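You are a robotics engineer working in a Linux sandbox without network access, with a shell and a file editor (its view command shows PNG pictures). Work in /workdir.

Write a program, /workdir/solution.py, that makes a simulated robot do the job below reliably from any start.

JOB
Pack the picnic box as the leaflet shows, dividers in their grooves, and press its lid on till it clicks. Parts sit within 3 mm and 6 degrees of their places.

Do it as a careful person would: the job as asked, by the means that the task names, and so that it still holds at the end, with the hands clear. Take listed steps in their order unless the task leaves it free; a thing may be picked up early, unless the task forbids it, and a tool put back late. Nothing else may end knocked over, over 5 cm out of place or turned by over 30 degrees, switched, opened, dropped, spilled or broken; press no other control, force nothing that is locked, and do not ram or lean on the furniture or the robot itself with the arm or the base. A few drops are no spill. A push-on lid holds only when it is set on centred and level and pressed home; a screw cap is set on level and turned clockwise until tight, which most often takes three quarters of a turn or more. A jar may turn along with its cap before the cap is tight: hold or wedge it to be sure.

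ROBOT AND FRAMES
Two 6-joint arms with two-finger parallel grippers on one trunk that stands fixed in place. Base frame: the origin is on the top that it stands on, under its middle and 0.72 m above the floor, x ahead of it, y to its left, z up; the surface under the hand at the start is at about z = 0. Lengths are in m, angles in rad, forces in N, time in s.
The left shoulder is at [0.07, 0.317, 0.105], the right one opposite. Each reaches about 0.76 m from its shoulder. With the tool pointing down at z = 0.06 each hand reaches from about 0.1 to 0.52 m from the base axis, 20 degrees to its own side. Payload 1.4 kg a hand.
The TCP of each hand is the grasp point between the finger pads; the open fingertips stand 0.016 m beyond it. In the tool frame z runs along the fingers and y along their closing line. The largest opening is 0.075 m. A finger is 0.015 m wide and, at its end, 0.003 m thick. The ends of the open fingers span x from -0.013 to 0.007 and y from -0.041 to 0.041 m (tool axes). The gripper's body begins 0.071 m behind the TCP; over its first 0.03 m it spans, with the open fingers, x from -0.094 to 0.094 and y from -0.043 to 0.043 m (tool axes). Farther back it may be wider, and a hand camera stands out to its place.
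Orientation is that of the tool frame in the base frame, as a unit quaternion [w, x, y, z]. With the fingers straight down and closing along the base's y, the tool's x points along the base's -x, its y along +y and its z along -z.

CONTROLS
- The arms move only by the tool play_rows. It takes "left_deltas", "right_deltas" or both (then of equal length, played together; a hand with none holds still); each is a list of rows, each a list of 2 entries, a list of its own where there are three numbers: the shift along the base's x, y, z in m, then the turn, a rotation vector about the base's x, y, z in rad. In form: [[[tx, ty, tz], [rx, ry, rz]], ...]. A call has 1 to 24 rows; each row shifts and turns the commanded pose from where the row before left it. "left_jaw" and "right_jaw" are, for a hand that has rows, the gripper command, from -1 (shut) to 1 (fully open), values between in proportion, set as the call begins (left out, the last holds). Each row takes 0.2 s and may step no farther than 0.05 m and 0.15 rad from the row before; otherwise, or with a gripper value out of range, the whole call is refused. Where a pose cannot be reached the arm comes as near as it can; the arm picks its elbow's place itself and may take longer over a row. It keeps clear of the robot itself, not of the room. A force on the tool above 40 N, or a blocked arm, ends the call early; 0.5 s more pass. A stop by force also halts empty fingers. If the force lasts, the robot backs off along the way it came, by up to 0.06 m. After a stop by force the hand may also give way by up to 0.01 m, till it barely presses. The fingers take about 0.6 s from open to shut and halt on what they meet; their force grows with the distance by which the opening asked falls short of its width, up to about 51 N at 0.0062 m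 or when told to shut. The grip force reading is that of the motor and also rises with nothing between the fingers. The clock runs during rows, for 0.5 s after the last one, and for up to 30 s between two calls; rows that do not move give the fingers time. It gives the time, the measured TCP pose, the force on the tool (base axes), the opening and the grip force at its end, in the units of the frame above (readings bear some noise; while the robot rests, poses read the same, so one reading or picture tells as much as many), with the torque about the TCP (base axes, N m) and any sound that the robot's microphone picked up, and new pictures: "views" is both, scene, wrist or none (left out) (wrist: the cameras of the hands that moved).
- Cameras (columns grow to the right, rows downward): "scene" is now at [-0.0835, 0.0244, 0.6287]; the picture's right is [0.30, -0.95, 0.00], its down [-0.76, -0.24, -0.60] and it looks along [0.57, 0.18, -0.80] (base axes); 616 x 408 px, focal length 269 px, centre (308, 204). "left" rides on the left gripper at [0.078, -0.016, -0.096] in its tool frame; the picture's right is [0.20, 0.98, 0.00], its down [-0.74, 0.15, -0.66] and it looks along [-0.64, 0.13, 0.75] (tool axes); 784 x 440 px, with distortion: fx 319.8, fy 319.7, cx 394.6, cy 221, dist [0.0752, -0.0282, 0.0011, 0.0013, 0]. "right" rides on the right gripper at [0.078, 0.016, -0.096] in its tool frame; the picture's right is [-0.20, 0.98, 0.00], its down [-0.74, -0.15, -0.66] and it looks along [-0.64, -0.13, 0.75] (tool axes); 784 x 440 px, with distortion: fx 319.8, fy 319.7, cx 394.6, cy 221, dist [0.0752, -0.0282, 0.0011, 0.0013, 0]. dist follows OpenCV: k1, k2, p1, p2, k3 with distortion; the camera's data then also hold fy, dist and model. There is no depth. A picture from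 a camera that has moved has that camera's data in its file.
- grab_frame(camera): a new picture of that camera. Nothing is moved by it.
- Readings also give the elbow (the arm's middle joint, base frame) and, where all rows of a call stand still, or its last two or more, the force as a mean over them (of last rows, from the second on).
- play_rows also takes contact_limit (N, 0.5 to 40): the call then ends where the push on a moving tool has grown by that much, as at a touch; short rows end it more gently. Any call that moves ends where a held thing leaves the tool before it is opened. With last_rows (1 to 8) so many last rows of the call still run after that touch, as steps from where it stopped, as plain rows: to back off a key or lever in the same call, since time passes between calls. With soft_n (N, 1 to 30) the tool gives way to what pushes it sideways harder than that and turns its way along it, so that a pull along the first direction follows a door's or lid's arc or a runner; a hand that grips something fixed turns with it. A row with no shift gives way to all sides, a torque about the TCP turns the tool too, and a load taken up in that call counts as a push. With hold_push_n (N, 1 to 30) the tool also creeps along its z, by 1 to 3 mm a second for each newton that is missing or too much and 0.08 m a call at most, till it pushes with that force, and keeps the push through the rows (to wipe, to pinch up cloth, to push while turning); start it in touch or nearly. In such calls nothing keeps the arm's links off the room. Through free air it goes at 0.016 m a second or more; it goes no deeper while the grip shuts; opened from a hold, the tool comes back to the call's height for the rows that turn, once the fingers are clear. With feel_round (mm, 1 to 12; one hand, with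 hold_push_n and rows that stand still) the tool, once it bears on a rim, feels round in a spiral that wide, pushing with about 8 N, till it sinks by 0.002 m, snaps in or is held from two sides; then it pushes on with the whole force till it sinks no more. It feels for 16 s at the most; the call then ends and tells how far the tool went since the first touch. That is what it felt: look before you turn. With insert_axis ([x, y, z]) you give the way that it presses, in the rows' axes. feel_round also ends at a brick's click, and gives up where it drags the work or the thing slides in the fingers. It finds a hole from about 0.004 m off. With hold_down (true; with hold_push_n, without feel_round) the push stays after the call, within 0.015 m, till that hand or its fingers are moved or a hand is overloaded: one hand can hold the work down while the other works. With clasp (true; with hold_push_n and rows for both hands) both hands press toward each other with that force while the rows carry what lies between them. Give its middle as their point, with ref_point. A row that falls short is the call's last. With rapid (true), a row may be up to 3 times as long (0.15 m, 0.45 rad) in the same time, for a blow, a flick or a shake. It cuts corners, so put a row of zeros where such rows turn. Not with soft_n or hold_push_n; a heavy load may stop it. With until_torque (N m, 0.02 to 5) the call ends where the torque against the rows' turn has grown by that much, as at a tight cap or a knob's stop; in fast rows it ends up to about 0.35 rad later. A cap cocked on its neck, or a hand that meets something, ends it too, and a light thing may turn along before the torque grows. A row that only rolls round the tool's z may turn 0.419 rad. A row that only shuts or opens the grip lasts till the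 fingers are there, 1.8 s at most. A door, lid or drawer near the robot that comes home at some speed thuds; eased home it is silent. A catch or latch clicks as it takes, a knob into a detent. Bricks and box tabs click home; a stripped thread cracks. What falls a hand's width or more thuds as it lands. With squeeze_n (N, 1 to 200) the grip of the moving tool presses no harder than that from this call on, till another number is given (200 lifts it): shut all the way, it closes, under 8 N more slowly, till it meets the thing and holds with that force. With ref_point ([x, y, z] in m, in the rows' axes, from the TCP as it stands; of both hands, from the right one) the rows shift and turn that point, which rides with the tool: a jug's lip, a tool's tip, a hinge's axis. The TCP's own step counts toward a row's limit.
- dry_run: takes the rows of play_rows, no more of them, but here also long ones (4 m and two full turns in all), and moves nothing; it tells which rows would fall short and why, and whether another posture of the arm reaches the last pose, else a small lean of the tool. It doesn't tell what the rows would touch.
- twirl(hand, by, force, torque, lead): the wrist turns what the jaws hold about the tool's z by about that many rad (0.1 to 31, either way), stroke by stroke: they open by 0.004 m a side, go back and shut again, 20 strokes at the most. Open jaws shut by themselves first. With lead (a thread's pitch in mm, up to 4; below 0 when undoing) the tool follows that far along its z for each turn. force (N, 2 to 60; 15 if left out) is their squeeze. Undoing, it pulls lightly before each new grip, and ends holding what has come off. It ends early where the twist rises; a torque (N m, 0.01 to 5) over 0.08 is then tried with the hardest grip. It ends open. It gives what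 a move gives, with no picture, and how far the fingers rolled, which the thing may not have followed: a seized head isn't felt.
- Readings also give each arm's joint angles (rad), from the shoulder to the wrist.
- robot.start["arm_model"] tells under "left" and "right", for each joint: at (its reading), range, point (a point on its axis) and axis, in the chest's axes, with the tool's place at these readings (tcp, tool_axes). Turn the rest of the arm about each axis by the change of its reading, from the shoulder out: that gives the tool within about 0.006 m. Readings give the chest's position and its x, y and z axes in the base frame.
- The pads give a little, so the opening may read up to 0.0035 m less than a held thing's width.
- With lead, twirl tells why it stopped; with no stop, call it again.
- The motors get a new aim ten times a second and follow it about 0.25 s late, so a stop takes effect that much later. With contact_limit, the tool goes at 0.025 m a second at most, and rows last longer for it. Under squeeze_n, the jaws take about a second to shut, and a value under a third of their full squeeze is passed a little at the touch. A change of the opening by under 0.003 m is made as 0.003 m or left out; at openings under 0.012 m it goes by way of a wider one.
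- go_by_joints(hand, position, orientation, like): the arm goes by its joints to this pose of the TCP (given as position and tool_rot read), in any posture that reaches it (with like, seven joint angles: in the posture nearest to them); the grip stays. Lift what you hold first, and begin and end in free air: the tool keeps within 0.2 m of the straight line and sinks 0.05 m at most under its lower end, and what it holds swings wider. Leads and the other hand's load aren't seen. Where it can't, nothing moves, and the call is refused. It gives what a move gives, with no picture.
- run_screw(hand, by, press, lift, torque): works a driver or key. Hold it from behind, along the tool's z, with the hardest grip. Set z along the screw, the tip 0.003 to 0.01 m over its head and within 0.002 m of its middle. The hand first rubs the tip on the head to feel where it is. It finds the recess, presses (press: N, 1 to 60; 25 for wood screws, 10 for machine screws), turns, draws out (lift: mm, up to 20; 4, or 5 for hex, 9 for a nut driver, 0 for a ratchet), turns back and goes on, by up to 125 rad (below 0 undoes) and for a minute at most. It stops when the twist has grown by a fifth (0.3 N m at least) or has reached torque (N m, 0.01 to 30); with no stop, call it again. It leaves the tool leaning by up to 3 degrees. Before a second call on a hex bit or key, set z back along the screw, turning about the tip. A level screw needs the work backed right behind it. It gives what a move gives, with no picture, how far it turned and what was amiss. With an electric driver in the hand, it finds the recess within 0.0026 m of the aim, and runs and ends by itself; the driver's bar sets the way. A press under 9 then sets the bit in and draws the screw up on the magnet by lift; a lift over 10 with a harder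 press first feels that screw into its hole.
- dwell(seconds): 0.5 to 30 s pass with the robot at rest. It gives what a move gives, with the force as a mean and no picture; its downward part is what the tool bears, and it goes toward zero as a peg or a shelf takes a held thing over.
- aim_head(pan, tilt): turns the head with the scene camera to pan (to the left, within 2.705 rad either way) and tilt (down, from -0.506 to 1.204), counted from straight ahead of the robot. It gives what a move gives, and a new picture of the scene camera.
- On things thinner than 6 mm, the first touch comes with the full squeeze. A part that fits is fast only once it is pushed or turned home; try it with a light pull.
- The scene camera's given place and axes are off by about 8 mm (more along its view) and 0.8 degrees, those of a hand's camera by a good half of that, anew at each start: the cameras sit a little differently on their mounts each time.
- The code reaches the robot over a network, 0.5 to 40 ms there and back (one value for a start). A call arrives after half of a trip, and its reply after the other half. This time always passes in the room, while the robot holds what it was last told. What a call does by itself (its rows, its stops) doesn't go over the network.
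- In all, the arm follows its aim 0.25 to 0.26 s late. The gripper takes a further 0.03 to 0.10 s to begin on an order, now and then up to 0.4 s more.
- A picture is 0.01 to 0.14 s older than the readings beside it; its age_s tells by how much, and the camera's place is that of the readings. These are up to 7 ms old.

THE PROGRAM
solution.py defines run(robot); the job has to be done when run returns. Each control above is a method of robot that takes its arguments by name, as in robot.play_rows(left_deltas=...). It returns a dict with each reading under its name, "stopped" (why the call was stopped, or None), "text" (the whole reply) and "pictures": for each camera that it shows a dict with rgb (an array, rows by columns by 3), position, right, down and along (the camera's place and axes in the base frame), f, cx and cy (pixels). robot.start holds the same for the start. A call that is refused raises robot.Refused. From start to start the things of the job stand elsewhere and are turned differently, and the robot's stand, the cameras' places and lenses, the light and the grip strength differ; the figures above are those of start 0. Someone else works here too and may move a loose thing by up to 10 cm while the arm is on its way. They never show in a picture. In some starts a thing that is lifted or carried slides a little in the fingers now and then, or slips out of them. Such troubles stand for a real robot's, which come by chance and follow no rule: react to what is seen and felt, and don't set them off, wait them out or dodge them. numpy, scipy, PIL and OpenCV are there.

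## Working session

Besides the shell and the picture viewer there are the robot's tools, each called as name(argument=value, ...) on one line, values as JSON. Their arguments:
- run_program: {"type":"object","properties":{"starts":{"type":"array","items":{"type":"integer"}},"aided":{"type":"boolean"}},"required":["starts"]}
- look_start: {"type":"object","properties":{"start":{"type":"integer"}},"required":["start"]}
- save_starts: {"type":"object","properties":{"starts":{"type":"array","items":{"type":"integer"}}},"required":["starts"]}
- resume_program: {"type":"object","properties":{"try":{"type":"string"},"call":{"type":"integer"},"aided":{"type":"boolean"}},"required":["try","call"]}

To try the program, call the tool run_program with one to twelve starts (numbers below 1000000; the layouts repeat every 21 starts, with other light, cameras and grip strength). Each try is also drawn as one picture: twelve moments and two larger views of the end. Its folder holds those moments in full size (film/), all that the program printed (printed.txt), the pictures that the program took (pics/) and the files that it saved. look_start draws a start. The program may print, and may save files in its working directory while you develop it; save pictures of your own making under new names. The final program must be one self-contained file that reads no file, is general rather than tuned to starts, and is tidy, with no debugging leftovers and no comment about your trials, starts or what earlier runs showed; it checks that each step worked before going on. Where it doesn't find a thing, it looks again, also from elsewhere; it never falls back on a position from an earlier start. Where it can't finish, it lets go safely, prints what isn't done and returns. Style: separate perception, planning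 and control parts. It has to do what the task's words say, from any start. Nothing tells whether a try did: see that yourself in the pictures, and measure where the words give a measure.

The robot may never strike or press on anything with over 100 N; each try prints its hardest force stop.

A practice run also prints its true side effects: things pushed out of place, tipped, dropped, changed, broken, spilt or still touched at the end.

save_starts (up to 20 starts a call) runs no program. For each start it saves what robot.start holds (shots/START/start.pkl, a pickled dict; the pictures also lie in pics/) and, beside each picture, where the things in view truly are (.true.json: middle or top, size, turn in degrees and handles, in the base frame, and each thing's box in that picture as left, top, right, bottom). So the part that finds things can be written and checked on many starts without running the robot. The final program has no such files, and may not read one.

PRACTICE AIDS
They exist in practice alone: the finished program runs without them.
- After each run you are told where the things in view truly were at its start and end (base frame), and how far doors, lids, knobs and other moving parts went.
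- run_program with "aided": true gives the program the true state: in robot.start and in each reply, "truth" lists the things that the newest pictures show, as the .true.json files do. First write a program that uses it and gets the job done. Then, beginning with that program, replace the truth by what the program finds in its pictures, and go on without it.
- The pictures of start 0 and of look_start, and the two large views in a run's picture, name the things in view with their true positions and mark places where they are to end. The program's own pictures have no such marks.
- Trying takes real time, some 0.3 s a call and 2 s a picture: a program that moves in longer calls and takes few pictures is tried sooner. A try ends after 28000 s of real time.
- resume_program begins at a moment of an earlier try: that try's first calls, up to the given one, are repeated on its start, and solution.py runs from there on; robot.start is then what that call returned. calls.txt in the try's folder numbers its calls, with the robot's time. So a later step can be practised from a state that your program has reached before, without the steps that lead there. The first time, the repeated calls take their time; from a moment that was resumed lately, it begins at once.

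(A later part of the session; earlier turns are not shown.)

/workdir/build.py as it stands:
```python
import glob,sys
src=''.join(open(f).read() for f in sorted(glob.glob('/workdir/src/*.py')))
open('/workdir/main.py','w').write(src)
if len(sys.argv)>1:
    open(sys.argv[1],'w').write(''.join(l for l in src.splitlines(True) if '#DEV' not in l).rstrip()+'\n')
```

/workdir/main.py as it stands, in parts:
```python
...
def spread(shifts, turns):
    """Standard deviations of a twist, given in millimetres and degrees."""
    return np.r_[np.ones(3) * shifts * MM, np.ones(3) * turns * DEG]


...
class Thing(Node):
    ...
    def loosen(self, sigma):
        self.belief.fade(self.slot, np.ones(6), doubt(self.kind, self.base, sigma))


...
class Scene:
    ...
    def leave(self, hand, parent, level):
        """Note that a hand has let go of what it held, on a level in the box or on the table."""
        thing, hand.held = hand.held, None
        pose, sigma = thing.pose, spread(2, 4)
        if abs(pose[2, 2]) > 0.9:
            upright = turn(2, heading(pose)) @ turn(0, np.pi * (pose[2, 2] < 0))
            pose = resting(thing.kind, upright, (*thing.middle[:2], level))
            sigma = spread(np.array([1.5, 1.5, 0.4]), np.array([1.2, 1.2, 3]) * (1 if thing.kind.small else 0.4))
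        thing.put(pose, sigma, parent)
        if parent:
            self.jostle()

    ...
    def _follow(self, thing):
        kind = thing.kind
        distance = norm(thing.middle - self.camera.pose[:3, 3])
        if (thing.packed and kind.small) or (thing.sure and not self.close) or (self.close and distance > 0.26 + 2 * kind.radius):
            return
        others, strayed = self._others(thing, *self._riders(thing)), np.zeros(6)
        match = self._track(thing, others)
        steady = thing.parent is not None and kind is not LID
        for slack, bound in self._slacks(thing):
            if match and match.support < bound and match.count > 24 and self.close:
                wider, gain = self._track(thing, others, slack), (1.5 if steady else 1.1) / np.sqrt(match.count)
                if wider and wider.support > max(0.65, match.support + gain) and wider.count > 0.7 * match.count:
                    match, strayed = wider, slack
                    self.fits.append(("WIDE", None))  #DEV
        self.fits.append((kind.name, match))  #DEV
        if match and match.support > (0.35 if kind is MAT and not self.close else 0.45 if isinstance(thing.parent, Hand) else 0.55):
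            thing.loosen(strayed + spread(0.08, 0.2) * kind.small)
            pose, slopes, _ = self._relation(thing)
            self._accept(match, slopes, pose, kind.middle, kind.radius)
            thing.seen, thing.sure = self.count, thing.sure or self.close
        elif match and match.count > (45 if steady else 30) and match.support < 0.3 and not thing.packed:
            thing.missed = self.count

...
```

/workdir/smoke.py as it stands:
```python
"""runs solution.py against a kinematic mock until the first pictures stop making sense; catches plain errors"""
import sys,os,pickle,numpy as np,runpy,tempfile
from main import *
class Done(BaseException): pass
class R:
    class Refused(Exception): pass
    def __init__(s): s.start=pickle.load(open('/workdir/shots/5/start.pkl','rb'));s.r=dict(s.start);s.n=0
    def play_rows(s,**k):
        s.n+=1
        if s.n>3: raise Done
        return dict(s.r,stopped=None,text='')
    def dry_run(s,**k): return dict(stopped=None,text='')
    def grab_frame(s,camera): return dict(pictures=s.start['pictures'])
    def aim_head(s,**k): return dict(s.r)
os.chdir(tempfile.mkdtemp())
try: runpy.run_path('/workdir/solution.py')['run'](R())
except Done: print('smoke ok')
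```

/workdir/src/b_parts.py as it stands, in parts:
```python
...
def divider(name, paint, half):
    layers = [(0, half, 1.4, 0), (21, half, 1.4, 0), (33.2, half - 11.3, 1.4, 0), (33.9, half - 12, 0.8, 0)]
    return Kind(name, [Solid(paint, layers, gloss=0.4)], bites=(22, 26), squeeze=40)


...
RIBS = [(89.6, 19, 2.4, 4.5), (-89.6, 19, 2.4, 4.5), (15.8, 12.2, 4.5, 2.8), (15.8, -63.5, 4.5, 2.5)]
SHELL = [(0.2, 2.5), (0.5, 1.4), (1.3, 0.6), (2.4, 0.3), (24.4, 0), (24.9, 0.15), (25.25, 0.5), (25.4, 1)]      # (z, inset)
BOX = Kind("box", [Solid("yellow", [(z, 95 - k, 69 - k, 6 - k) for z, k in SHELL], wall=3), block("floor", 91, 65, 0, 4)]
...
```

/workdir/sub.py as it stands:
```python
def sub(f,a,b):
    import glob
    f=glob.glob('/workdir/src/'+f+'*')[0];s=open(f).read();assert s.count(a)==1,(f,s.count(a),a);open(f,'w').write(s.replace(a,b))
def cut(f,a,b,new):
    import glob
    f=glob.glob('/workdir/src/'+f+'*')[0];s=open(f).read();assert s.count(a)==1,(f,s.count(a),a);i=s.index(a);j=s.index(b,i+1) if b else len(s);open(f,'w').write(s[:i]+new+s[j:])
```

```bash
cd /workdir && sed -n 330,630p src/f_control.py
```

```text
            arm = self.arms[hand]
            self.make_way(arm, point)
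            if arm.reaches(pose):
                break
        else:
            raise Setback("no hand gets a view of it")
        arm.travel(pose, opening=None if hand.held or hand.width > 20 * MM else OPEN)
        arm.look()
        return arm

    def review(self):
        """Look at the box from its long side and its short side, and note which parts are still in their places."""
        box = self.scene.box
        self.locate(box)
        packed, self.since = [thing for thing in self.scene.parts if thing.packed], self.scene.count
        for thing in packed:
            thing.packed = not thing.kind.small
        try:
            for axis in (0, 1) if packed else (1,):
                self.inspect(box.middle, box.pose[:3, axis], 0.09)
        finally:
            for thing in packed:
                thing.packed = thing.seen > self.since and self.planner.misfit(thing) < max(0.83, self.leeway(thing))
        self.reviewed = len(packed) == len(self.scene.parts)
        self.reviews += self.reviewed
        log("REVIEW", " ".join("%.2f" % self.planner.misfit(t) + "?" * (t.seen <= self.since) for t in packed))  #DEV

    def mendable(self, thing):
        """Whether a part that is off its place can be taken out again."""
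        return self.attempts[thing] < self.ATTEMPTS - 2 and self.planner.choose(thing) is not None

    def verified(self, thing):
        """Whether a part in the box is in its place; if that is in doubt, it is looked at from two sides."""
        for axis in (0, 1):
            if thing.seen <= self.since or self.leeway(thing) < self.planner.misfit(thing) < 3:
                self.inspect(thing.middle, thing.pose[:3, axis] if thing.kind in DIVIDERS else self.scene.box.pose[:3, axis])
        if thing.lost:
            raise Setback("it is not where it was put")
        return self.planner.misfit(thing) <= self.leeway(thing)

    def lookouts(self, thing):
        """Look ever more widely for a thing, pausing after each look."""
        yield
        if thing.parent:
            yield self.inspect(thing.middle, thing.pose[:3, 0])
        yield self.overview()
        if thing.known:
            yield self.inspect(thing.middle, distance=0.1)
        for hand, arm in self.arms.items():
            arm.travel(self.planner.parking(hand))
        for sideways, down in ((0, 0), (0.5, -0.15), (-0.6, 0), (0, 0.25)):
            yield self.overview(sideways, down)
        for point in self.planner.beats(thing):
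            with contextlib.suppress(Setback):
                self.inspect(point, distance=0.1)
            yield

    def locate(self, thing):
        """Find a thing and confirm it from close by."""
        self.scene.focus = thing
        for _ in self.lookouts(thing):
            if not thing.lost and not thing.sure:
                count = self.scene.count
                for axis in (0, 1):
                    if not thing.sure:
                        self.inspect(thing.middle, np.zeros(3) if thing.kind.small and not axis else thing.pose[:3, axis])
                if thing.seen > count:
                    thing.sure = True
                else:
                    self.scene.refute(thing)
                    if thing.kind.small and self.planner.next_part() is not thing:
                        raise Setback("it was something else")
            if not thing.lost:
                return
        self.scene.phantoms.clear()
        self.scene.unsearched[:] = 1
        self.attempts[thing] += self.ATTEMPTS // 3
        raise Setback("the %s is not to be found" % thing.kind.name)

    # ---- taking -----------------------------------------------------------------------

    def approach(self, thing, strokes):
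        """Hover over a thing, ready for the best grip on it as it is seen from there."""
        prefer = None
        for _ in range(40):
            thing.reconsider()
            move = self.planner.choose(thing, prefer, strokes)
            if move is None:
                break
            arm, pose = self.arms[move.hand], thing.pose @ move.tool
            if prefer and prefer[0] is arm.hand and arm.miss(arm.above(pose), 0.06) < 25 * MM:
                if arm.reaches(arm.above(pose), pose):
                    return arm, move
                continue
            log("pick", thing.kind.name, move.hand.name, np.array(move.cost) * (1, 1e3), thing.middle * 1e3, "tilt %.0f" % (np.arccos(-(thing.pose @ move.tool)[2, 2]) / DEG), move.spot is None)  #DEV
            self.make_way(arm, thing.middle)
            if arm.reaches(arm.above(pose), pose):
                arm.travel(arm.above(pose), move.opening - 7 * MM * (not thing.kind.squeeze))
                arm.look(thing)
                prefer = move.hand, pose
        self.planner.barred.clear()
        thing.sure = False
        if thing is self.upcoming() and (other := self.planner.neighbour(thing)):
            self.pick(other) if other.sure else self.locate(other)
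        raise Setback("no grip reaches it")

    def pick(self, thing, strokes=None):
        arm, move = self.approach(thing, strokes)
        height = carry(thing.pose, thing.kind.points)[:, 2].max() + 7 * MM - arm.lowest(thing.pose @ move.tool)
        arm.steer(lambda: raised(arm.hand, thing.pose @ move.tool, np.clip(height, 10 * MM, 40 * MM)), 3 * MM,
                  watch=[thing], opening=move.opening)
        if thing.reconsider():
            raise Setback("it lies the other way round")
        arm.steer(lambda: thing.pose @ move.tool, 1.8 * MM)
        if not arm.close(move.width, thing.kind.squeeze):
            arm.play(still=3, opening=move.opening, squeeze_n=200)
            self.scene.lose(thing)
            raise Setback("the fingers did not close on it")
        self.scene.take(arm.hand, thing, inverse(move.tool), move.width)
        self.move, self.unseen = move, 0
        arm.rise()

    def beyond_reach(self, thing):
        """Whether a far part has no grip, or has withstood the grips tried on it."""
        far = thing.kind.small and self.planner.remoteness(thing) > EASY_REACH + 0.015
        return far and (self.attempts[thing] % 4 == 0 or self.planner.choose(thing) is None)

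    def rake(self, thing):
        """Draw a part nearer under the lid, which is then in hand and has to be set aside."""
        lid = self.scene.lid
        self.locate(lid)
        strokes = self.planner.strokes(thing)
        if not strokes:
            raise Setback("it is out of reach")
        self.pick(lid, strokes)
        arm, stroke, seen = self.arms[lid.parent], self.move.stroke, thing.middle
        log("rake", len(stroke), stroke[0][:3, 3] * 1e3, stroke[-1][:3, 3] * 1e3)  #DEV
        goal, _ = self.bring(arm, lambda: shift(*(thing.middle - seen) * (1, 1, 0)) @ stroke[0], None)
        arm.steer(lambda: goal(shift(z=32 * MM)), 4 * MM, 0.1)
        arm.steer(goal, 3 * MM, 0.1)
        ways = [pose @ inverse(stroke[0]) for pose in stroke[1:]]
        poses = [way @ goal() for way in ways]
        thing.put(ways[-2] @ thing.pose, spread(np.array([10, 10, 3]), 8))
        thing.sure = False
        arm.slide(*poses, settle=False)
        arm.rise()

    # ---- setting down -----------------------------------------------------------------

    def bring(self, arm, target, parent):
        """Carry the held thing to above a target; gives a function for the tool's pose there, and the room it has."""
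        thing = arm.hand.held

        def goal(offset=np.eye(4)):
            return target() @ choice[0] @ offset @ inverse(thing.local)

        self.make_way(arm, target()[:3, 3])
        while choice := self.planner.set_down(arm.hand, target(), self.move.width):
            if arm.reaches(arm.above(goal()), goal()):
                break
        else:
            raise Setback("it cannot be set down as it is held")
        log("bring room", choice[1] * 1e3)  #DEV
        arm.travel(arm.above(goal()))
        arm.look(*[parent] * bool(parent))
        if not self.scene.shows(thing) and self.unseen < 2:
            self.unseen += 1
            raise Setback("it is not seen in the fingers")
        return goal, choice[1]

    def release(self, arm, parent, opening):
        thing = arm.hand.held
        opening = min(max(opening, arm.hand.width + 3.2 * MM), OPEN)
        arm.play(still=2, opening=opening)
        if arm.hand.girth + 3 * MM < arm.hand.width < opening - 2.5 * MM:     # the fingers are wedged in something
            arm.play(still=2, opening=arm.hand.width - 3 * MM)
        self.scene.leave(arm.hand, parent, self.planner.place(thing)[2, 3] if parent else self.scene.level(thing.middle))
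        self.placings[thing] += parent is not None
        arm.rise()
        if thing.kind in DIVIDERS:
            arm = self.inspect(thing.middle, thing.pose[:3, 0])
        else:
            arm.look()
        arm.expect(thing)
        log("DONE", thing.kind.name, "%.2f" % self.planner.misfit(thing), self.planner.error(thing))  #DEV

    def put(self, arm, target, parent):
        goal, room = self.bring(arm, target, parent)
        if parent is None and not self.planner.vacant(arm.hand.held, target()):
            raise Setback("something lies on the spot")
        thing = arm.hand.held
        cupped = parent and thing.kind in CAKES
        if parent:
            aside = np.zeros(3) if cupped else self.planner.entry(arm.hand, goal(), self.move.width)
            log("   entry", aside @ parent.pose[:3, :3] * 1e3)  #DEV
            arm.steer(lambda: shift(*aside + (0, 0, 35 * MM)) @ goal(), 1.2 * MM, watch=[parent])
            if aside.any():
                arm.steer(lambda: shift(*aside + (0, 0, 6 * MM)) @ goal(), 3 * MM, rounds=1)
        arm.steer(goal, (1.2 if parent else 2.5) * MM, rounds=2)
        if parent and thing.lost:
            self.unseen += 1
            raise Setback("it has shifted in the fingers")
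        self.release(arm, parent, self.move.width + 2 * np.clip(room, 1.2 * MM, (1.7 if cupped else 6) * MM))

    def set_aside(self, arm):
        """Set the held thing down on a free spot, to be taken again in a better grip."""
        spot, hand = self.move.spot, arm.hand
        if spot is None or not self.planner.vacant(hand.held, spot) or not self.planner.set_down(hand, spot, self.move.width):
            spot = self.move.spot = self.planner.refuge(hand, self.move.width)
        if spot is None:
            raise Setback("there is no free spot for it")
        self.put(arm, lambda: spot, None)

    def lower(self, arm):
        """Lower the held thing where it is until it touches, and let go."""
        with contextlib.suppress(Setback):
            arm.slide(shift(z=-arm.lowest(arm.hand.pose)) @ arm.hand.pose, settle=False, contact_limit=4)
        self.release(arm, None, OPEN)

    def square(self, arm):
        """Press the held divider on the box's floor in a light grip, so that it sits square in the fingers."""
        thing, box = arm.hand.held, self.scene.box
        ratings = [self.planner.set_down(arm.hand, pose, self.move.width) for pose in self.planner.stands(thing)]
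        side = np.argmin([rating[2] if rating else np.inf for rating in ratings])
        goal, _ = self.bring(arm, lambda: self.planner.stands(thing)[side], box)
        arm.steer(lambda: goal(shift(z=14 * MM)), 2 * MM, watch=[box])
        arm.slide(goal(shift(z=-3 * MM)), settle=False, opening=0, squeeze_n=5)
        arm.close(self.move.width, thing.kind.squeeze)
        arm.look()
        self.scene.seat(arm.hand, FLOOR)
        log("   seated", twist_of(arm.hand.held.local @ self.move.tool) * 1e3, arm.hand.force)  #DEV

    def insert(self, arm):
        """Feel the far end into its groove and push it home along the box, then feel the near end down into its own."""
        thing, box = arm.hand.held, self.scene.box
        self.square(arm)
        goal, _ = self.bring(arm, lambda: self.planner.place(thing), box)
        half, near = thing.kind.half[0], -np.sign((goal() @ thing.local)[:3, 0] @ box.pose[:3, :2].sum(1))

        def stage(height, back, dip=7, far_side=0, near_side=0):
            """The tool's pose for the near end's height, the far end's dip and either end's sidestep, in mm."""
            end = shift(near * half)
            slant = turn(2, near * (near_side - far_side) * MM / half / 2) @ turn(1, -near * dip * MM / half / 2)
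            return goal(shift(near * back * MM, near_side * MM, height * MM) @ end @ slant @ inverse(end))

        def offset():
            """How far the divider's middle is from its place, back towards the near end and up."""
            there = inverse(goal() @ thing.local) @ thing.pose
            return near * there[0, 3], there[2, 3]

        arm.steer(lambda: stage(34, 9), 1.5 * MM, half, watch=[box, thing])
        arm.steer(lambda: stage(25, 9), 0.9 * MM, half)
        for sway, home in ((1.2, 2.2), (2, 2.8), (3, 3.4)):
            first = 5 if thing.kind is LONG_DIVIDER else 7.5
            ways = zip((first, first - 1, first - 2, first - 3, first - 4, 0, -1), sway * np.array([0, 1, -1, 1, -1, 0.4, 0]))
            arm.slide(*[stage(25, back, 7, side, side / 2) for back, side in ways])
            self.scene.jostle()
            arm.look()
            log("   home", np.array(offset()) * 1e3, self.planner.error(thing))  #DEV
            if offset()[0] < home * MM:
                break
        else:
            raise Setback("it has not found its first groove")
        arm.steer(lambda: stage(24, -0.6, 5), 0.9 * MM, half, rounds=2)
        ways = zip((22, 21, 20, 19, 18, 15), (0, 1.2, -1.2, 1.8, -1.8, 0))
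        arm.slide(*[stage(height, -0.5, 2, 0, side) for height, side in ways])
        for _ in range(2):
            self.scene.jostle()
            arm.look()
            log("   in", np.array(offset()) * 1e3, self.planner.error(thing), arm.hand.force)  #DEV
            if arm.hand.force[2] > 6 and offset()[1] > 9 * MM:
                raise Setback("it has not found its second groove")
            arm.slide(stage(-1, 0, 0))
        self.release(arm, box, 15 * MM)

    def cover(self, arm):
        """Set the lid on, centred and level, and press it ever harder until it snaps."""
        lid, box = arm.hand.held, self.scene.box
        goal, _ = self.bring(arm, lambda: self.planner.place(lid), box)
        arm.steer(lambda: goal(shift(z=24 * MM)), 1.5 * MM, 0.1, watch=[box])
        arm.steer(lambda: goal(shift(z=13 * MM)), 1 * MM, 0.1)
        along, most = self.PRESSES[self.presses % len(self.PRESSES)]
        seat = goal(shift(along * MM))
        arm.slide(shift(z=2 * MM) @ seat)
        for depth in (3, 5, 7, 9, 12, 16, 20, 24):
            if not arm.snapped and arm.hand.force[2] < most:
                arm.play(arm.hand.reading_for(shift(z=-depth * MM) @ seat), still=2)
                log("   press", depth, arm.hand.force)  #DEV
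        arm.play(arm.hand.reading_for(shift(z=10 * MM * (not arm.snapped)) @ seat))
        if not arm.snapped:     # its rim may have shifted something, so the box is looked over again
            self.presses, self.reviewed = self.presses + 1, False
            self.scene.jostle()
            self.move.spot = self.planner.refuge(arm.hand, self.move.width)
            raise Setback("it has not snapped on")
        self.release(arm, box, self.move.width + 16 * MM)


def run(robot):
    Packer(robot).run()
```

```bash
cd /workdir && cat > e.py <<'EOF'
from sub import *
sub('b','SHELL = [(0.2, 2.5), (0.5, 1.4), (1.3, 0.6), (2.4, 0.3), (24.4, 0), (24.9, 0.15), (25.25, 0.5), (25.4, 1)]      # (z, inset)',
 'SHELL = [(0.8, 2.5), (1.1, 1.4), (1.9, 0.6), (3, 0.3), (25, 0), (25.5, 0.15), (25.85, 0.5), (26, 1)]      # (z, inset)')
sub('b','layers = [(0, half, 1.4, 0), (21, half, 1.4, 0), (33.2, half - 11.3, 1.4, 0), (33.9, half - 12, 0.8, 0)]',
 'layers = [(0, half, 0.6, 0), (0.9, half, 1.4, 0), (21.2, half, 1.4, 0), (34, half - 11.9, 1.4, 0)]')
sub('d','sigma = spread(np.array([1.5, 1.5, 0.4]), np.array([1.2, 1.2, 3])','sigma = spread(np.array([1.5, 1.5, 0.25]), np.array([1.2, 1.2, 3])')
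sub('d','thing.loosen(strayed + spread(0.08, 0.2) * kind.small)','thing.loosen(strayed + spread(np.array([0.08, 0.08, 0.03]), 0.2) * kind.small)')
EOF
python3 e.py && python3 build.py && python3 smoke.py && cat sol_rec.py && cat sol_rec.py > solution.py && cat src/e_plan.py
```

```text
smoke ok
import sys; sys.path.insert(0,'/workdir')
import rec
def run(robot): rec.run(robot)
# ======================================================================================
# Planning
# ======================================================================================

IMPOSSIBLE = 1e3
EASY_REACH = 0.66
RUN_UPS = np.array([4.5, 7.5, 10.5]) * MM    # lightly shut fingers close in 3 mm steps; from here, one ends in a slight dent


def _gripper_cloud():
    """Points on a shut gripper, and the side that each moves to as it opens."""
    points = []
    for z in (15.8, 14, 12, 10, 8, 5.5, 3, 0, -4, -8, -13, -19, -26, -35, -47, -55):
        back, front, inner, outer = (np.interp(z, FINGER[:, 0], column) for column in FINGER.T[1:])
        across = np.linspace(back, front, 4 if z > -10 else 5)
        points += [(x, side * outer, z, side) for side in (-1, 1) for x in across]
        points += [(x, side * inner, z, side) for side in (-1, 1) for x in (back, front)]
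    points += [(x, y, z, 0) for x in (-94, -45, 10) for y in (-62, -25, 25, 62) for z in (-58, -95)]
    points += [(x, y, z, 0) for x, z in ((35, -125), (68, -96), (86, -89), (102, -108), (-80, -166)) for y in (-27, 0, 27)]
    points = np.array(points, float)
    return points[:, :3] * MM, points[:, 3:] * (0, 1, 0)


GRIPPER, GRIPPER_SIDES = _gripper_cloud()
PADS = (abs(GRIPPER[:, 1]) < 1 * MM) & (GRIPPER[:, 2] > -15 * MM)


def gripper_points(width):
    return GRIPPER + GRIPPER_SIDES * np.reshape(width, np.shape(width) + (1, 1)) / 2


def load_points(hand):
    """Points on a gripper and on what it holds, in the tool's frame."""
    held = [carry(hand.held.local, hand.held.kind.points)] if hand.held else []
    return np.vstack([gripper_points(hand.width), *held])


def clearance(points, obstacles, enough, floor=True):
    """For each set of points, the distance to the table or the nearest (solid, pose)."""
    flat = points.reshape(-1, 3)
    room = np.minimum(flat[:, 2], enough) if floor else np.full(len(flat), enough)
    low, high = flat.min(0), flat.max(0)
    for solid, pose in obstacles:
        centre = pose[:3, :3] @ solid.centre + pose[:3, 3]
        extent = abs(pose[:3, :3]) @ (solid.high - solid.low) / 2 + enough
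        if (centre + extent > low).all() and (centre - extent < high).all():
            near = np.flatnonzero(flat[:, 2] < centre[2] + extent[2])
            near = near[(abs(flat[near, :2] - centre[:2]) < extent[:2]).all(1)]
            room[near] = np.minimum(room[near], solid.distance(carry(inverse(pose), flat[near])))
    return room.reshape(points.shape[:-1]).min(-1)


@dataclass(eq=False)
class Grip:
    """A way of holding a part: the tool's pose in the part's frame, up to the part's symmetry."""
    tool: np.ndarray
    width: float
    span: float     # the width as the open fingers pass it
    cost: float
    final: bool     # whether the part may go into the box held like this


def spins(kind):
    return turn(2, np.arange(0, 360, 10 if kind.is_round else 180) * DEG)


def grips(kind, far):
    """Steep grips for the box, flat ones for a long reach, and ones from the side for a toppled thing."""
    ways = []

    def add(pitches, bites, offsets=(0,), sides=(0,), rolls=(0,)):
        ways.extend(itertools.product(pitches, bites, offsets, sides, rolls))

    if kind in DIVIDERS:
        add((0, 10, 20), kind.bites)
    elif kind is LID:
        add((-15, 0, 10, 20, 30, 40), kind.bites[:2], sides=(0, 90))
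        flat = (47, 54, 59, 63, 65, 67)[:6 if far else 4], kind.bites[far:2 + far]
        add(*flat, (0, -16), (0, -15, 15, -27, 27))
        add(*flat, sides=(90, 78, 102, 67, 113, 58, 122))
    else:
        sides, offsets = ((0,), (0, -5, -9)) if kind.is_round else ((0, 90), (0,))
        add((-44, -36, -15, 0, 10, 20, 30, 40), kind.bites, sides=sides)
        add((47, 53, 57, 62, 68, 73), kind.bites[-2:], offsets, sides, (0, -14, 14) if far else (0,))
        add((47, 54), kind.bites[:1], rolls=(0, -14, 14))
        add((-90, -70, 70, 90), kind.bites[:len(kind.topples)])
    found = []
    for pitch, bite, offset, side, roll in ways:
        tool = (shift(offset * MM, 0, bite * MM) @ turn(2, side * DEG) @ turn(0, roll * DEG) @ turn(1, -pitch * DEG)
                @ DOWN @ shift(*-BITE))
        skew = abs((side + 45) % 90 - 45)
        heights, halves = kind.solids[0].layers.T[[0, 1 if side > 45 else 2]]
        width = 2 * np.interp(np.linspace(bite - 5.5, bite + 12) * MM, heights, halves).max()
        cost = 0.15 * kind.bites.index(bite) + 0.3 * (side > 45) + 0.1 * (abs(roll) + skew) + abs(offset) * 0.15 * kind.small
        final = not side and not roll and -20 < pitch <= (30 if kind.small else 20)
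        found.append(Grip(tool, width, width + 0.6 * MM * skew, cost, final))
    return found


@dataclass
class Move:
    """One pick and set-down: the hand, its pose in the part's frame, and the part's next resting pose."""
    hand: Hand
    tool: np.ndarray
    width: float
    opening: float
    spot: np.ndarray = None     # None for the part's place in the box
    stroke: list = None         # poses that the part is led through before it is set down


class Planner:
    """Chooses hands, grips, stops on the way and routes."""

    def __init__(self, scene):
        self.scene = scene
        self.hands = list(scene.hands.values())
        self.barred = []    # (hand, tool pose) that the robot would not reach

    def place(self, thing):
        """Where the leaflet puts a thing, in the base frame."""
        if thing.kind is LID:
            return self.scene.box.pose @ shift(z=20 * MM)
        kind, u, v, angle = PLAN[self.scene.parts.index(thing)]
        level = FLOOR + CUP_FLOOR * (kind in CAKES)
        return self.scene.box.pose @ shift(u * MM, v * MM, level) @ turn(2, angle * DEG)

    def delivery(self, thing):
        """Where a thing is let go: just above its place, and for a cake halfway towards the middle of its cup."""
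        pose = shift(z=(3 if thing.kind in CAKES else 0.5) * MM) @ self.place(thing)
        if thing.kind in CAKES:
            cup = self.scene.parts[self.scene.parts.index(thing) - len(CAKES)]
            pose[:2, 3] += (cup.middle - self.place(cup)[:3, 3])[:2] / 2
        return pose

    def stands(self, thing):
        """Two slanting poses in which a divider can be stood on the box's floor, clear of the grooves."""
        middle = self.scene.box.pose @ shift(0 if thing.kind is LONG_DIVIDER else -40 * MM, -24.5 * MM, FLOOR)
        along = heading(self.place(thing)) - heading(middle)
        return [middle @ turn(2, along + slant * DEG) for slant in (-22, 22)]

    def misfit(self, thing):
        """How far a thing is from its place, as a share of what is allowed."""
        if thing.lost or thing.parent is not self.scene.box:
            return np.inf
        kind, off = thing.kind, inverse(self.place(thing)) @ thing.pose
        cosine = off[2, 2] if kind.is_round else (abs(np.diag(off)[:3]).sum() - 1) / 2
        shares = [norm(carry(off, kind.middle[None])[0] - kind.middle) / (3 * MM), np.arccos(min(cosine, 1)) / (6 * DEG)]
        if not kind.small:
            shares.append(abs(carry(off, kind.points)[:, 2] - kind.points[:, 2]).max() / (3.5 * MM))
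        return max(shares)

    def error(self, thing):  #DEV
        off = inverse(self.place(thing)) @ thing.pose  #DEV
        off = off @ turn(2, -heading(off) if thing.kind.is_round else np.pi * (off[0, 0] < 0))  #DEV
        return np.r_[(carry(off, thing.kind.middle[None])[0] - thing.kind.middle) / MM, rotvec(off[:3, :3]) / DEG]  #DEV
  #DEV
    def next_part(self):
        """The first part in the leaflet's order that is not yet packed; of like parts, the nearest goes first."""
        parts = self.scene.parts
        first = next((thing for thing in parts if not thing.packed), None)
        if first is None or first.parent:
            return first
        nearest = min((thing for thing in parts if thing.kind is first.kind and not thing.parent),
                      key=lambda t: np.inf if t.lost else self.remoteness(t))
        i, j = parts.index(first), parts.index(nearest)
        parts[i], parts[j] = nearest, first
        return nearest

    def cruise(self):
        """A height above everything on the table but the leaflet."""
        lid = self.scene.lid
        return (90 if lid.parent is self.scene.box else 68) * MM

    def obstacles(self, *but):
        poses = [(t, t.pose) for t in self.scene.things if t.known and t not in but and not isinstance(t.parent, Hand)]
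        fixed = [(solid, np.eye(4)) for solid in TRUNK]
        fixed += [(solid, shift(*hand.linkage.base)) for solid in FOOT for hand in self.hands]
        fixed += [(COUNTER, self.scene.mat.pose)] if self.scene.mat.known else []
        return [(solid, pose) for thing, pose in poses for solid in thing.solids] + fixed

    def _slack(self, hand, poses):
        """How far a hand's joints keep from their limits at true poses; none where the robot has declined to go."""
        slack = hand.linkage.slack(hand.reading_for(poses, rounds=1))
        for barred in (pose for owner, pose in self.barred if owner is hand):
            alike = (poses * barred)[..., :3, :3].sum((-1, -2)) > 1 + 2 * np.cos(12 * DEG)
            slack[alike & (norm(poses[..., :3, 3] - barred[:3, 3]) < 0.02)] = 0
        return slack

    def _rate(self, thing, pose, tools, widths, gap, tolerance=-0.2 * MM):
        """Cost per hand of each tool pose (part's frame) on a thing at a pose, and the room it leaves."""
        poses = pose @ tools
        slack = np.array([np.minimum(self._slack(hand, poses), self._slack(hand, raised(hand, poses, 0.045)) + 0.03)
                          for hand in self.hands])
        room = np.full(slack.shape[1:], -1.0)
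        usable = slack.max(0) > 0.04
        if usable.any():
            own = [(solid, pose) for solid in thing.solids[1:] if thing.kind is LID]
            widths = np.broadcast_to(widths, usable.shape)[usable]
            shut = gripper_points(np.maximum(widths - 5 * MM, 0.75 * widths))[:, PADS]
            points = carry(poses[usable], np.hstack([gripper_points(widths + 2 * gap), shut]))
            room[usable] = clearance(points, self.obstacles(thing) + own, 10 * MM)
        straight = np.array([hand.linkage.joints(poses)[..., 2] - 0.5 for hand in self.hands]).clip(0)
        cost = (np.exp(-(slack.clip(0) - 0.04) / 0.12) + 1.5 * np.exp(-straight / 0.25) + 3 * np.exp(-straight / 0.07)
                + 2 * np.exp(-room.clip(-2 * MM) / (1.5 * MM)) + 3 * (1 + poses[..., 2, 2]))
        return np.where((slack > 0.04) & (room > -tolerance), cost, IMPOSSIBLE), room

    def choose(self, thing, prefer=None, strokes=None):
        """The best next move for a thing: into the box, to a free spot, or through a stroke and back. None if there is none."""
        kind, options = thing.kind, grips(thing.kind, bool(self.remoteness(thing) > EASY_REACH))
        tools = spins(kind) @ np.array([grip.tool for grip in options])[:, None]
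        spans = np.array([[grip.span] for grip in options])
        own = np.array([grip.cost for grip in options])
        final = np.array([grip.final for grip in options])

        def rate(pose, among=None, gap=3.5 * MM):
            among, costs = useful if among is None else among, np.full((2, len(options)), IMPOSSIBLE)
            costs[:, among] = self._rate(thing, pose, tools[among], spans[among], gap)[0].min(-1)
            return costs

        put = rate(self.delivery(thing), final, 1.5 * MM)
        gap = (1.5 if thing.parent and kind.small else 3.5) * MM
        pick, room = self._rate(thing, thing.pose, tools, spans, gap)
        if prefer:
            kept = inverse(thing.pose) @ prefer[1]
            pick += 0.5 * (3 - (tools[..., :3, :3] * kept[:3, :3]).sum((-1, -2))).clip(max=0.6)
            pick[1 - self.hands.index(prefer[0])] += 1
        take = pick.min(-1) + own
        useful = final | (take.min(0) < IMPOSSIBLE) | thing.toppled
        plans = [(take + put, None)]
        if strokes:
            plans = [(take + rate(stroke[0]) + rate(stroke[-1]), thing.pose, stroke) for stroke in strokes]
        elif kind not in DIVIDERS and 2.8 < plans[0][0].min() and take.min() < IMPOSSIBLE:
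            for standing, leaning, lying in self._stops(thing):
                upright = rate(standing)
                onward = (upright + own + put).min() + 1
                plans.append((take + upright + onward, standing))
                if min(total.min() for total, _ in plans) >= IMPOSSIBLE:
                    plans += [(take + rate(pose) + onward + 1, pose) for pose in leaning]
                    for pose in lying:
                        there = rate(pose)
                        plans.append((take + there + (there + own + upright).min() + onward + 3, pose))
        total, *way = min(plans, key=lambda plan: plan[0].min())
        if total.min() >= IMPOSSIBLE:
            return None
        hand, index = np.unravel_index(total.argmin(), total.shape)
        grip, spin = options[index], pick[hand, index].argmin()
        gap += np.clip(room[index, spin] / 2, 0, 4.5 * MM)
        opening = grip.span + 2 * gap
        if not kind.squeeze:
            opening = grip.width + max(run_up for run_up in RUN_UPS if run_up <= max(opening - grip.width, RUN_UPS[0]))
        move = Move(self.hands[hand], tools[index, spin], grip.width, min(opening, OPEN), *way)
        move.cost = total.min(), room[index, spin]  #DEV
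        return move

    def _stops(self, thing):
        """Poses at free spots: each an upright one, ones that keep the thing's lean, and ones that leave it lying."""
        kind, lean = thing.kind, np.arccos(min(abs(thing.pose[2, 2]), 1))
        for spot in self._free_spots(thing):
            turned = [resting(kind, turn(2, yaw) @ thing.pose, spot[:3, 3]) for yaw in np.arange(12) * 30 * DEG]
            for k in range(1 if kind.is_round else 6):
                leaning = turned if k == 0 and 3 * DEG < lean < 35 * DEG else []
                yield spot @ turn(2, k * 30 * DEG), leaning, turned if k == 0 and lean >= 35 * DEG else []

    def nearest_foot(self, point):
        return min((hand.foot for hand in self.hands), key=lambda foot: norm(point - foot))

    def remoteness(self, thing):
        return norm(thing.middle - self.nearest_foot(thing.middle))

    def strokes(self, thing):
        """Ways to rake a far thing nearer in a corner of the lid, round the mat's edge if it stands off the mat."""
        scene, foot, margin = self.scene, self.nearest_foot(thing.middle), 12 * MM
        radius, axes = thing.kind.half.max(), scene.mat.pose[:3, :2].T
        axes = axes * np.sign(axes @ (foot - thing.middle))[:, None]
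        path = [thing.middle * (1, 1, 0)]
        grounded = scene.on_mat(path[0])[0] < 3 * MM - radius and thing.pose[2, 2] > np.cos(7 * DEG)
        while len(path) < 4 or (norm(path[-1] - foot) > EASY_REACH - margin and len(path) < 30):
            steps = path[-1] + margin * np.array([(foot - path[-1]) / norm(foot - path[-1]), *axes])
            climbs = scene.on_mat(steps) > max(scene.on_mat(path[-1])[0] + 0.1 * MM, -radius - margin - 3 * MM)
            path.append(steps[np.argmin(climbs & grounded)])
        height = max(carry(thing.pose, thing.kind.points)[:, 2].max() - 22 * MM, MAT.height + 4 * MM)
        strokes = [[shift(*point + (half - radius - margin) @ axes + (0, 0, height)) @ turn(2, heading(scene.mat.pose) + yaw)
                    for point in path] for half, yaw in ((LID_HOLLOW, 0), (LID_HOLLOW[::-1], 90 * DEG))]
        return [stroke for stroke in strokes if all(self.vacant(scene.lid, pose, thing, scene.cloth) for pose in stroke)]

    def refuge(self, hand, width):
        """A free spot at which the held thing can be set down as it is held; None if there is none."""
        stops = list(self._stops(hand.held))
        poses = [stop[0] for stop in stops] + [pose for stop in stops for pose in stop[1] + stop[2]]
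        return next((pose for pose in poses if self.set_down(hand, pose, width)), None)

    def vacant(self, thing, pose, *but):
        others, own = self.obstacles(thing, self.scene.mat, *but), [(solid, pose) for solid in thing.solids]
        theirs = np.vstack([carry(there, solid.points) for solid, there in others])
        return min(clearance(points, solids, 5 * MM, floor=False)
                   for points, solids in ((carry(pose, thing.kind.points), others), (theirs, own))) > 2 * MM

    def _free_spots(self, thing):
        """Bare, level places to set a thing down: one handy for each arm, and one that both reach."""
        grid = np.stack(np.meshgrid(np.arange(-0.4, 0.4, 0.015), np.arange(-0.27, 0.13, 0.015), [0.0]), -1)
        points = carry(self.scene.mat.pose, grid.reshape(-1, 3))
        inside = self.scene.on_mat(points)
        size = thing.kind.radius if thing.kind.small else norm(thing.kind.half)
        room = clearance(points[:, None] + (0, 0, 0.017), self.obstacles(thing, self.scene.mat), 0.2, floor=False) - size
        level = (abs(inside) > size + 5 * MM) if thing.kind.small else inside > 0.07
        reach = np.array([norm(points - hand.linkage.base) for hand in self.hands])
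        crowding = 2 * np.exp(-room / 0.025) + IMPOSSIBLE * ~(level & (room > 8 * MM)) + 0.3 * (inside < 0)
        awkward = ((reach - 0.33) / 0.13) ** 2
        points[:, 2] = MAT.height * (inside > 0)
        costs = [crowding + extra for extra in (*awkward, awkward.mean(0))]
        picks = dict.fromkeys(cost.argmin() for cost in costs if cost.min() < 4)
        return [shift(*points[i]) @ turn(2, heading(self.scene.mat.pose)) for i in picks]

    def set_down(self, hand, pose, width):
        """The spin of the held thing at a pose that suits the hand best, its room and its cost; None if none does."""
        thing, options = hand.held, spins(hand.held.kind)
        costs, room = self._rate(thing, pose, options @ inverse(thing.local), width, 1.5 * MM, tolerance=1.5 * MM)
        cost = costs[self.hands.index(hand)]
        return (options[cost.argmin()], room[cost.argmin()], cost.min()) if cost.min() < IMPOSSIBLE else None

    def entry(self, hand, pose, width):
        """The level sidestep at which the held thing comes down on a tool pose most freely."""
        steps = np.array(list(itertools.product(*[(0, -1.5, 1.5, -3, 3, -4.5, 4.5)] * 2, [0]))) * MM @ self.scene.box.pose[:3, :3].T
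        obstacles = self.obstacles(hand.held, self.scene.mat)
        obstacles = [(solid, there) for solid, there in obstacles if solid is not BOX.solids[1]]
        body = np.vstack([carry(shift(z=k * MM) @ pose @ hand.held.local, hand.held.kind.points) for k in (2, 10, 18)])
        room = np.minimum(clearance(body + steps[:, None], obstacles, 5 * MM, floor=False),
                          clearance(carry(pose, gripper_points(width)) + steps[:, None], obstacles, 5 * MM, floor=False) + 1 * MM)
        best = (room - 0.3 * norm(steps)).argmax()
        return steps[best] * (room[best] > room[0] + 1 * MM)

    def neighbour(self, thing):
        """The loose part that stands nearest to a thing, if one is near enough to be in the fingers' way."""
        gaps = {other: clearance(other.middle[None], [(solid, thing.pose) for solid in thing.solids], 0.1, floor=False)
                for other in self.scene.parts if other.kind.small and not (other.lost or other.parent or other is thing)}
        return min((other for other in gaps if gaps[other] < 0.07), key=lambda other: (other.sure, gaps[other]), default=None)

    def viewpoint(self, point, across, distance):
        """A hand, and its pose for a look at a point from a distance; the view crosses a direction, if one is given."""
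        tilts, swings, further = (grid.ravel() for grid in np.meshgrid(
            np.arange(0, 67, 11) * DEG, np.arange(-100, 101, 20) * DEG, (0, 0.04, 0.1, 0.2)))
        views = []
        for hand in self.hands:
            x, y, _ = point - hand.linkage.base
            poses = shift(*point) @ turn(2, np.arctan2(y, x)) @ turn(1, -tilts) @ turn(2, swings) @ DOWN
            poses[:, :3, 3] += (0.2 * poses[:, :3, 0] - poses[:, :3, 2]) * (distance + 16 * MM + further)[:, None]
            poses[:, 2, 3] += (self.cruise() - carry(poses, load_points(hand))[..., 2].min(1)).clip(0)
            room = clearance(carry(poses, gripper_points(OPEN)), self.obstacles(), 12 * MM)
            slack = self._slack(hand, poses)
            costs = (np.hypot(x, y) + 0.17 * tilts + 0.05 * abs(swings) + 5 * further + 50 * (12 * MM - room)
                     + (poses[:, :3, 0] @ across) ** 2 + 0.2 * np.exp(-slack.clip(0) / 0.15)
                     + IMPOSSIBLE * ((slack < 0.06) | (room < 2 * MM)))
            views.append((costs.min(), hand, poses[costs.argmin()]))
        return min(views, key=lambda view: view[0])[1:]

    def beats(self, thing):
        """Points to search from close by: where a thing's paint was seen from afar, then where least has been seen."""
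        scene, points = self.scene, []
        for hint in scene.hints.pop(thing.kind, [])[::-1]:
            taken = points + [t.middle for t in scene.parts if t.sure]
            if all(norm((hint - point)[:2]) > 0.025 for point in taken):
                points.append(hint)
        near = norm(AROUND_MAT[:, None] - AROUND_MAT) < 0.08
        for k in range(18 * scene.mat.known):
            if k % 2 and points:
                yield points.pop(0)
                continue
            cells = carry(scene.mat.pose, AROUND_MAT)
            reach = np.min([norm(cells - hand.linkage.base) for hand in self.hands], 0)
            odds = scene.unsearched * (reach > 0.08) * (reach < 0.78) * (norm(cells) > 0.08)
            best = (odds * (near @ odds)).argmax()
            scene.unsearched[near[best]] *= 0.4
            yield cells[best]

    def parking(self, hand, point=np.zeros(3)):
        """A pose out of the way near the arm's foot: higher over furniture, and aside if the other arm has to reach near there."""
        outward = np.sign(hand.linkage.base[1]) * (65 if norm(point - hand.linkage.base) < 0.22 else 15) * DEG
        spot = shift(*hand.linkage.base) @ turn(2, outward) @ shift(0.28 if hand.held is self.scene.lid else 0.2)
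        low, high = spot @ shift(z=0.15) @ DOWN, spot @ shift(0.02, 0, 0.27) @ turn(1, -40 * DEG) @ DOWN
        return low if clearance(carry(low, load_points(hand)), self.obstacles(), 25 * MM) > 20 * MM else high

    def crowds(self, idle, busy, point):
        """Whether an idle hand stands near the line on which the other arm reaches for a point."""
        line = np.linspace(busy.linkage.base, point, 12)
        here = idle.pose[:3, 3]
        return norm((line - here)[:, :2]).min() < 0.3 and norm(here - self.parking(idle, point)[:3, 3]) > 0.04

    def route(self, hand, start, goal):
        """Readings along a free way between two readings, clear of the table's things and the leaflet."""
        linkage, obstacles = hand.linkage, self.obstacles()
        cloud = load_points(hand)
        first, last = linkage.joints(start), linkage.joints(goal)
        share = np.linspace(0, 1, 41)
        straight = linkage.tool(first + (last - first) * share[:, None])
        true = hand.pose @ inverse(hand.reading)
        lowest = carry(true @ straight, cloud)[..., 2].min(1)
        bulge = np.sin(share * np.pi).clip(0) ** 0.7
        sag = (np.minimum(np.interp(share, (0, 1), lowest[[0, -1]]), self.cruise()) - lowest).clip(0)
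        detours = np.array(list(itertools.product(*[(0, -0.05, 0.05, -0.12, 0.12)] * 2, (0, 0.02, 0.05))))
        best = None
        for detour in detours[norm(detours).argsort(kind="stable")]:
            way = straight.copy()
            way[:, :3, 3] += np.outer(sag, (0, 0, 1)) + np.outer(bulge, detour)
            room = clearance(carry(true @ way, cloud), obstacles, 15 * MM)
            needed = np.minimum(room[0] + 0.06 * share, room[-1] + 0.06 * (1 - share)).clip(max=max(room[[0, -1]].min(), 5 * MM))
            merit = (room - needed).min() - (linkage.slack(way[1:-1]).min() < 0.005)
            if best is None or merit > best[0]:
                best = merit, way
            if merit > -1 * MM:
                break
        return best[1]


def raised(hand, poses, height):
    """Tool poses lifted by a height, and drawn in as far as a stretched arm needs for that."""
    lifted = shift(z=height) @ poses
    lifted[..., :3, 3] += hand.linkage.overreach(lifted @ inverse(poses) @ hand.reading_for(poses, rounds=1))
    return lifted
```

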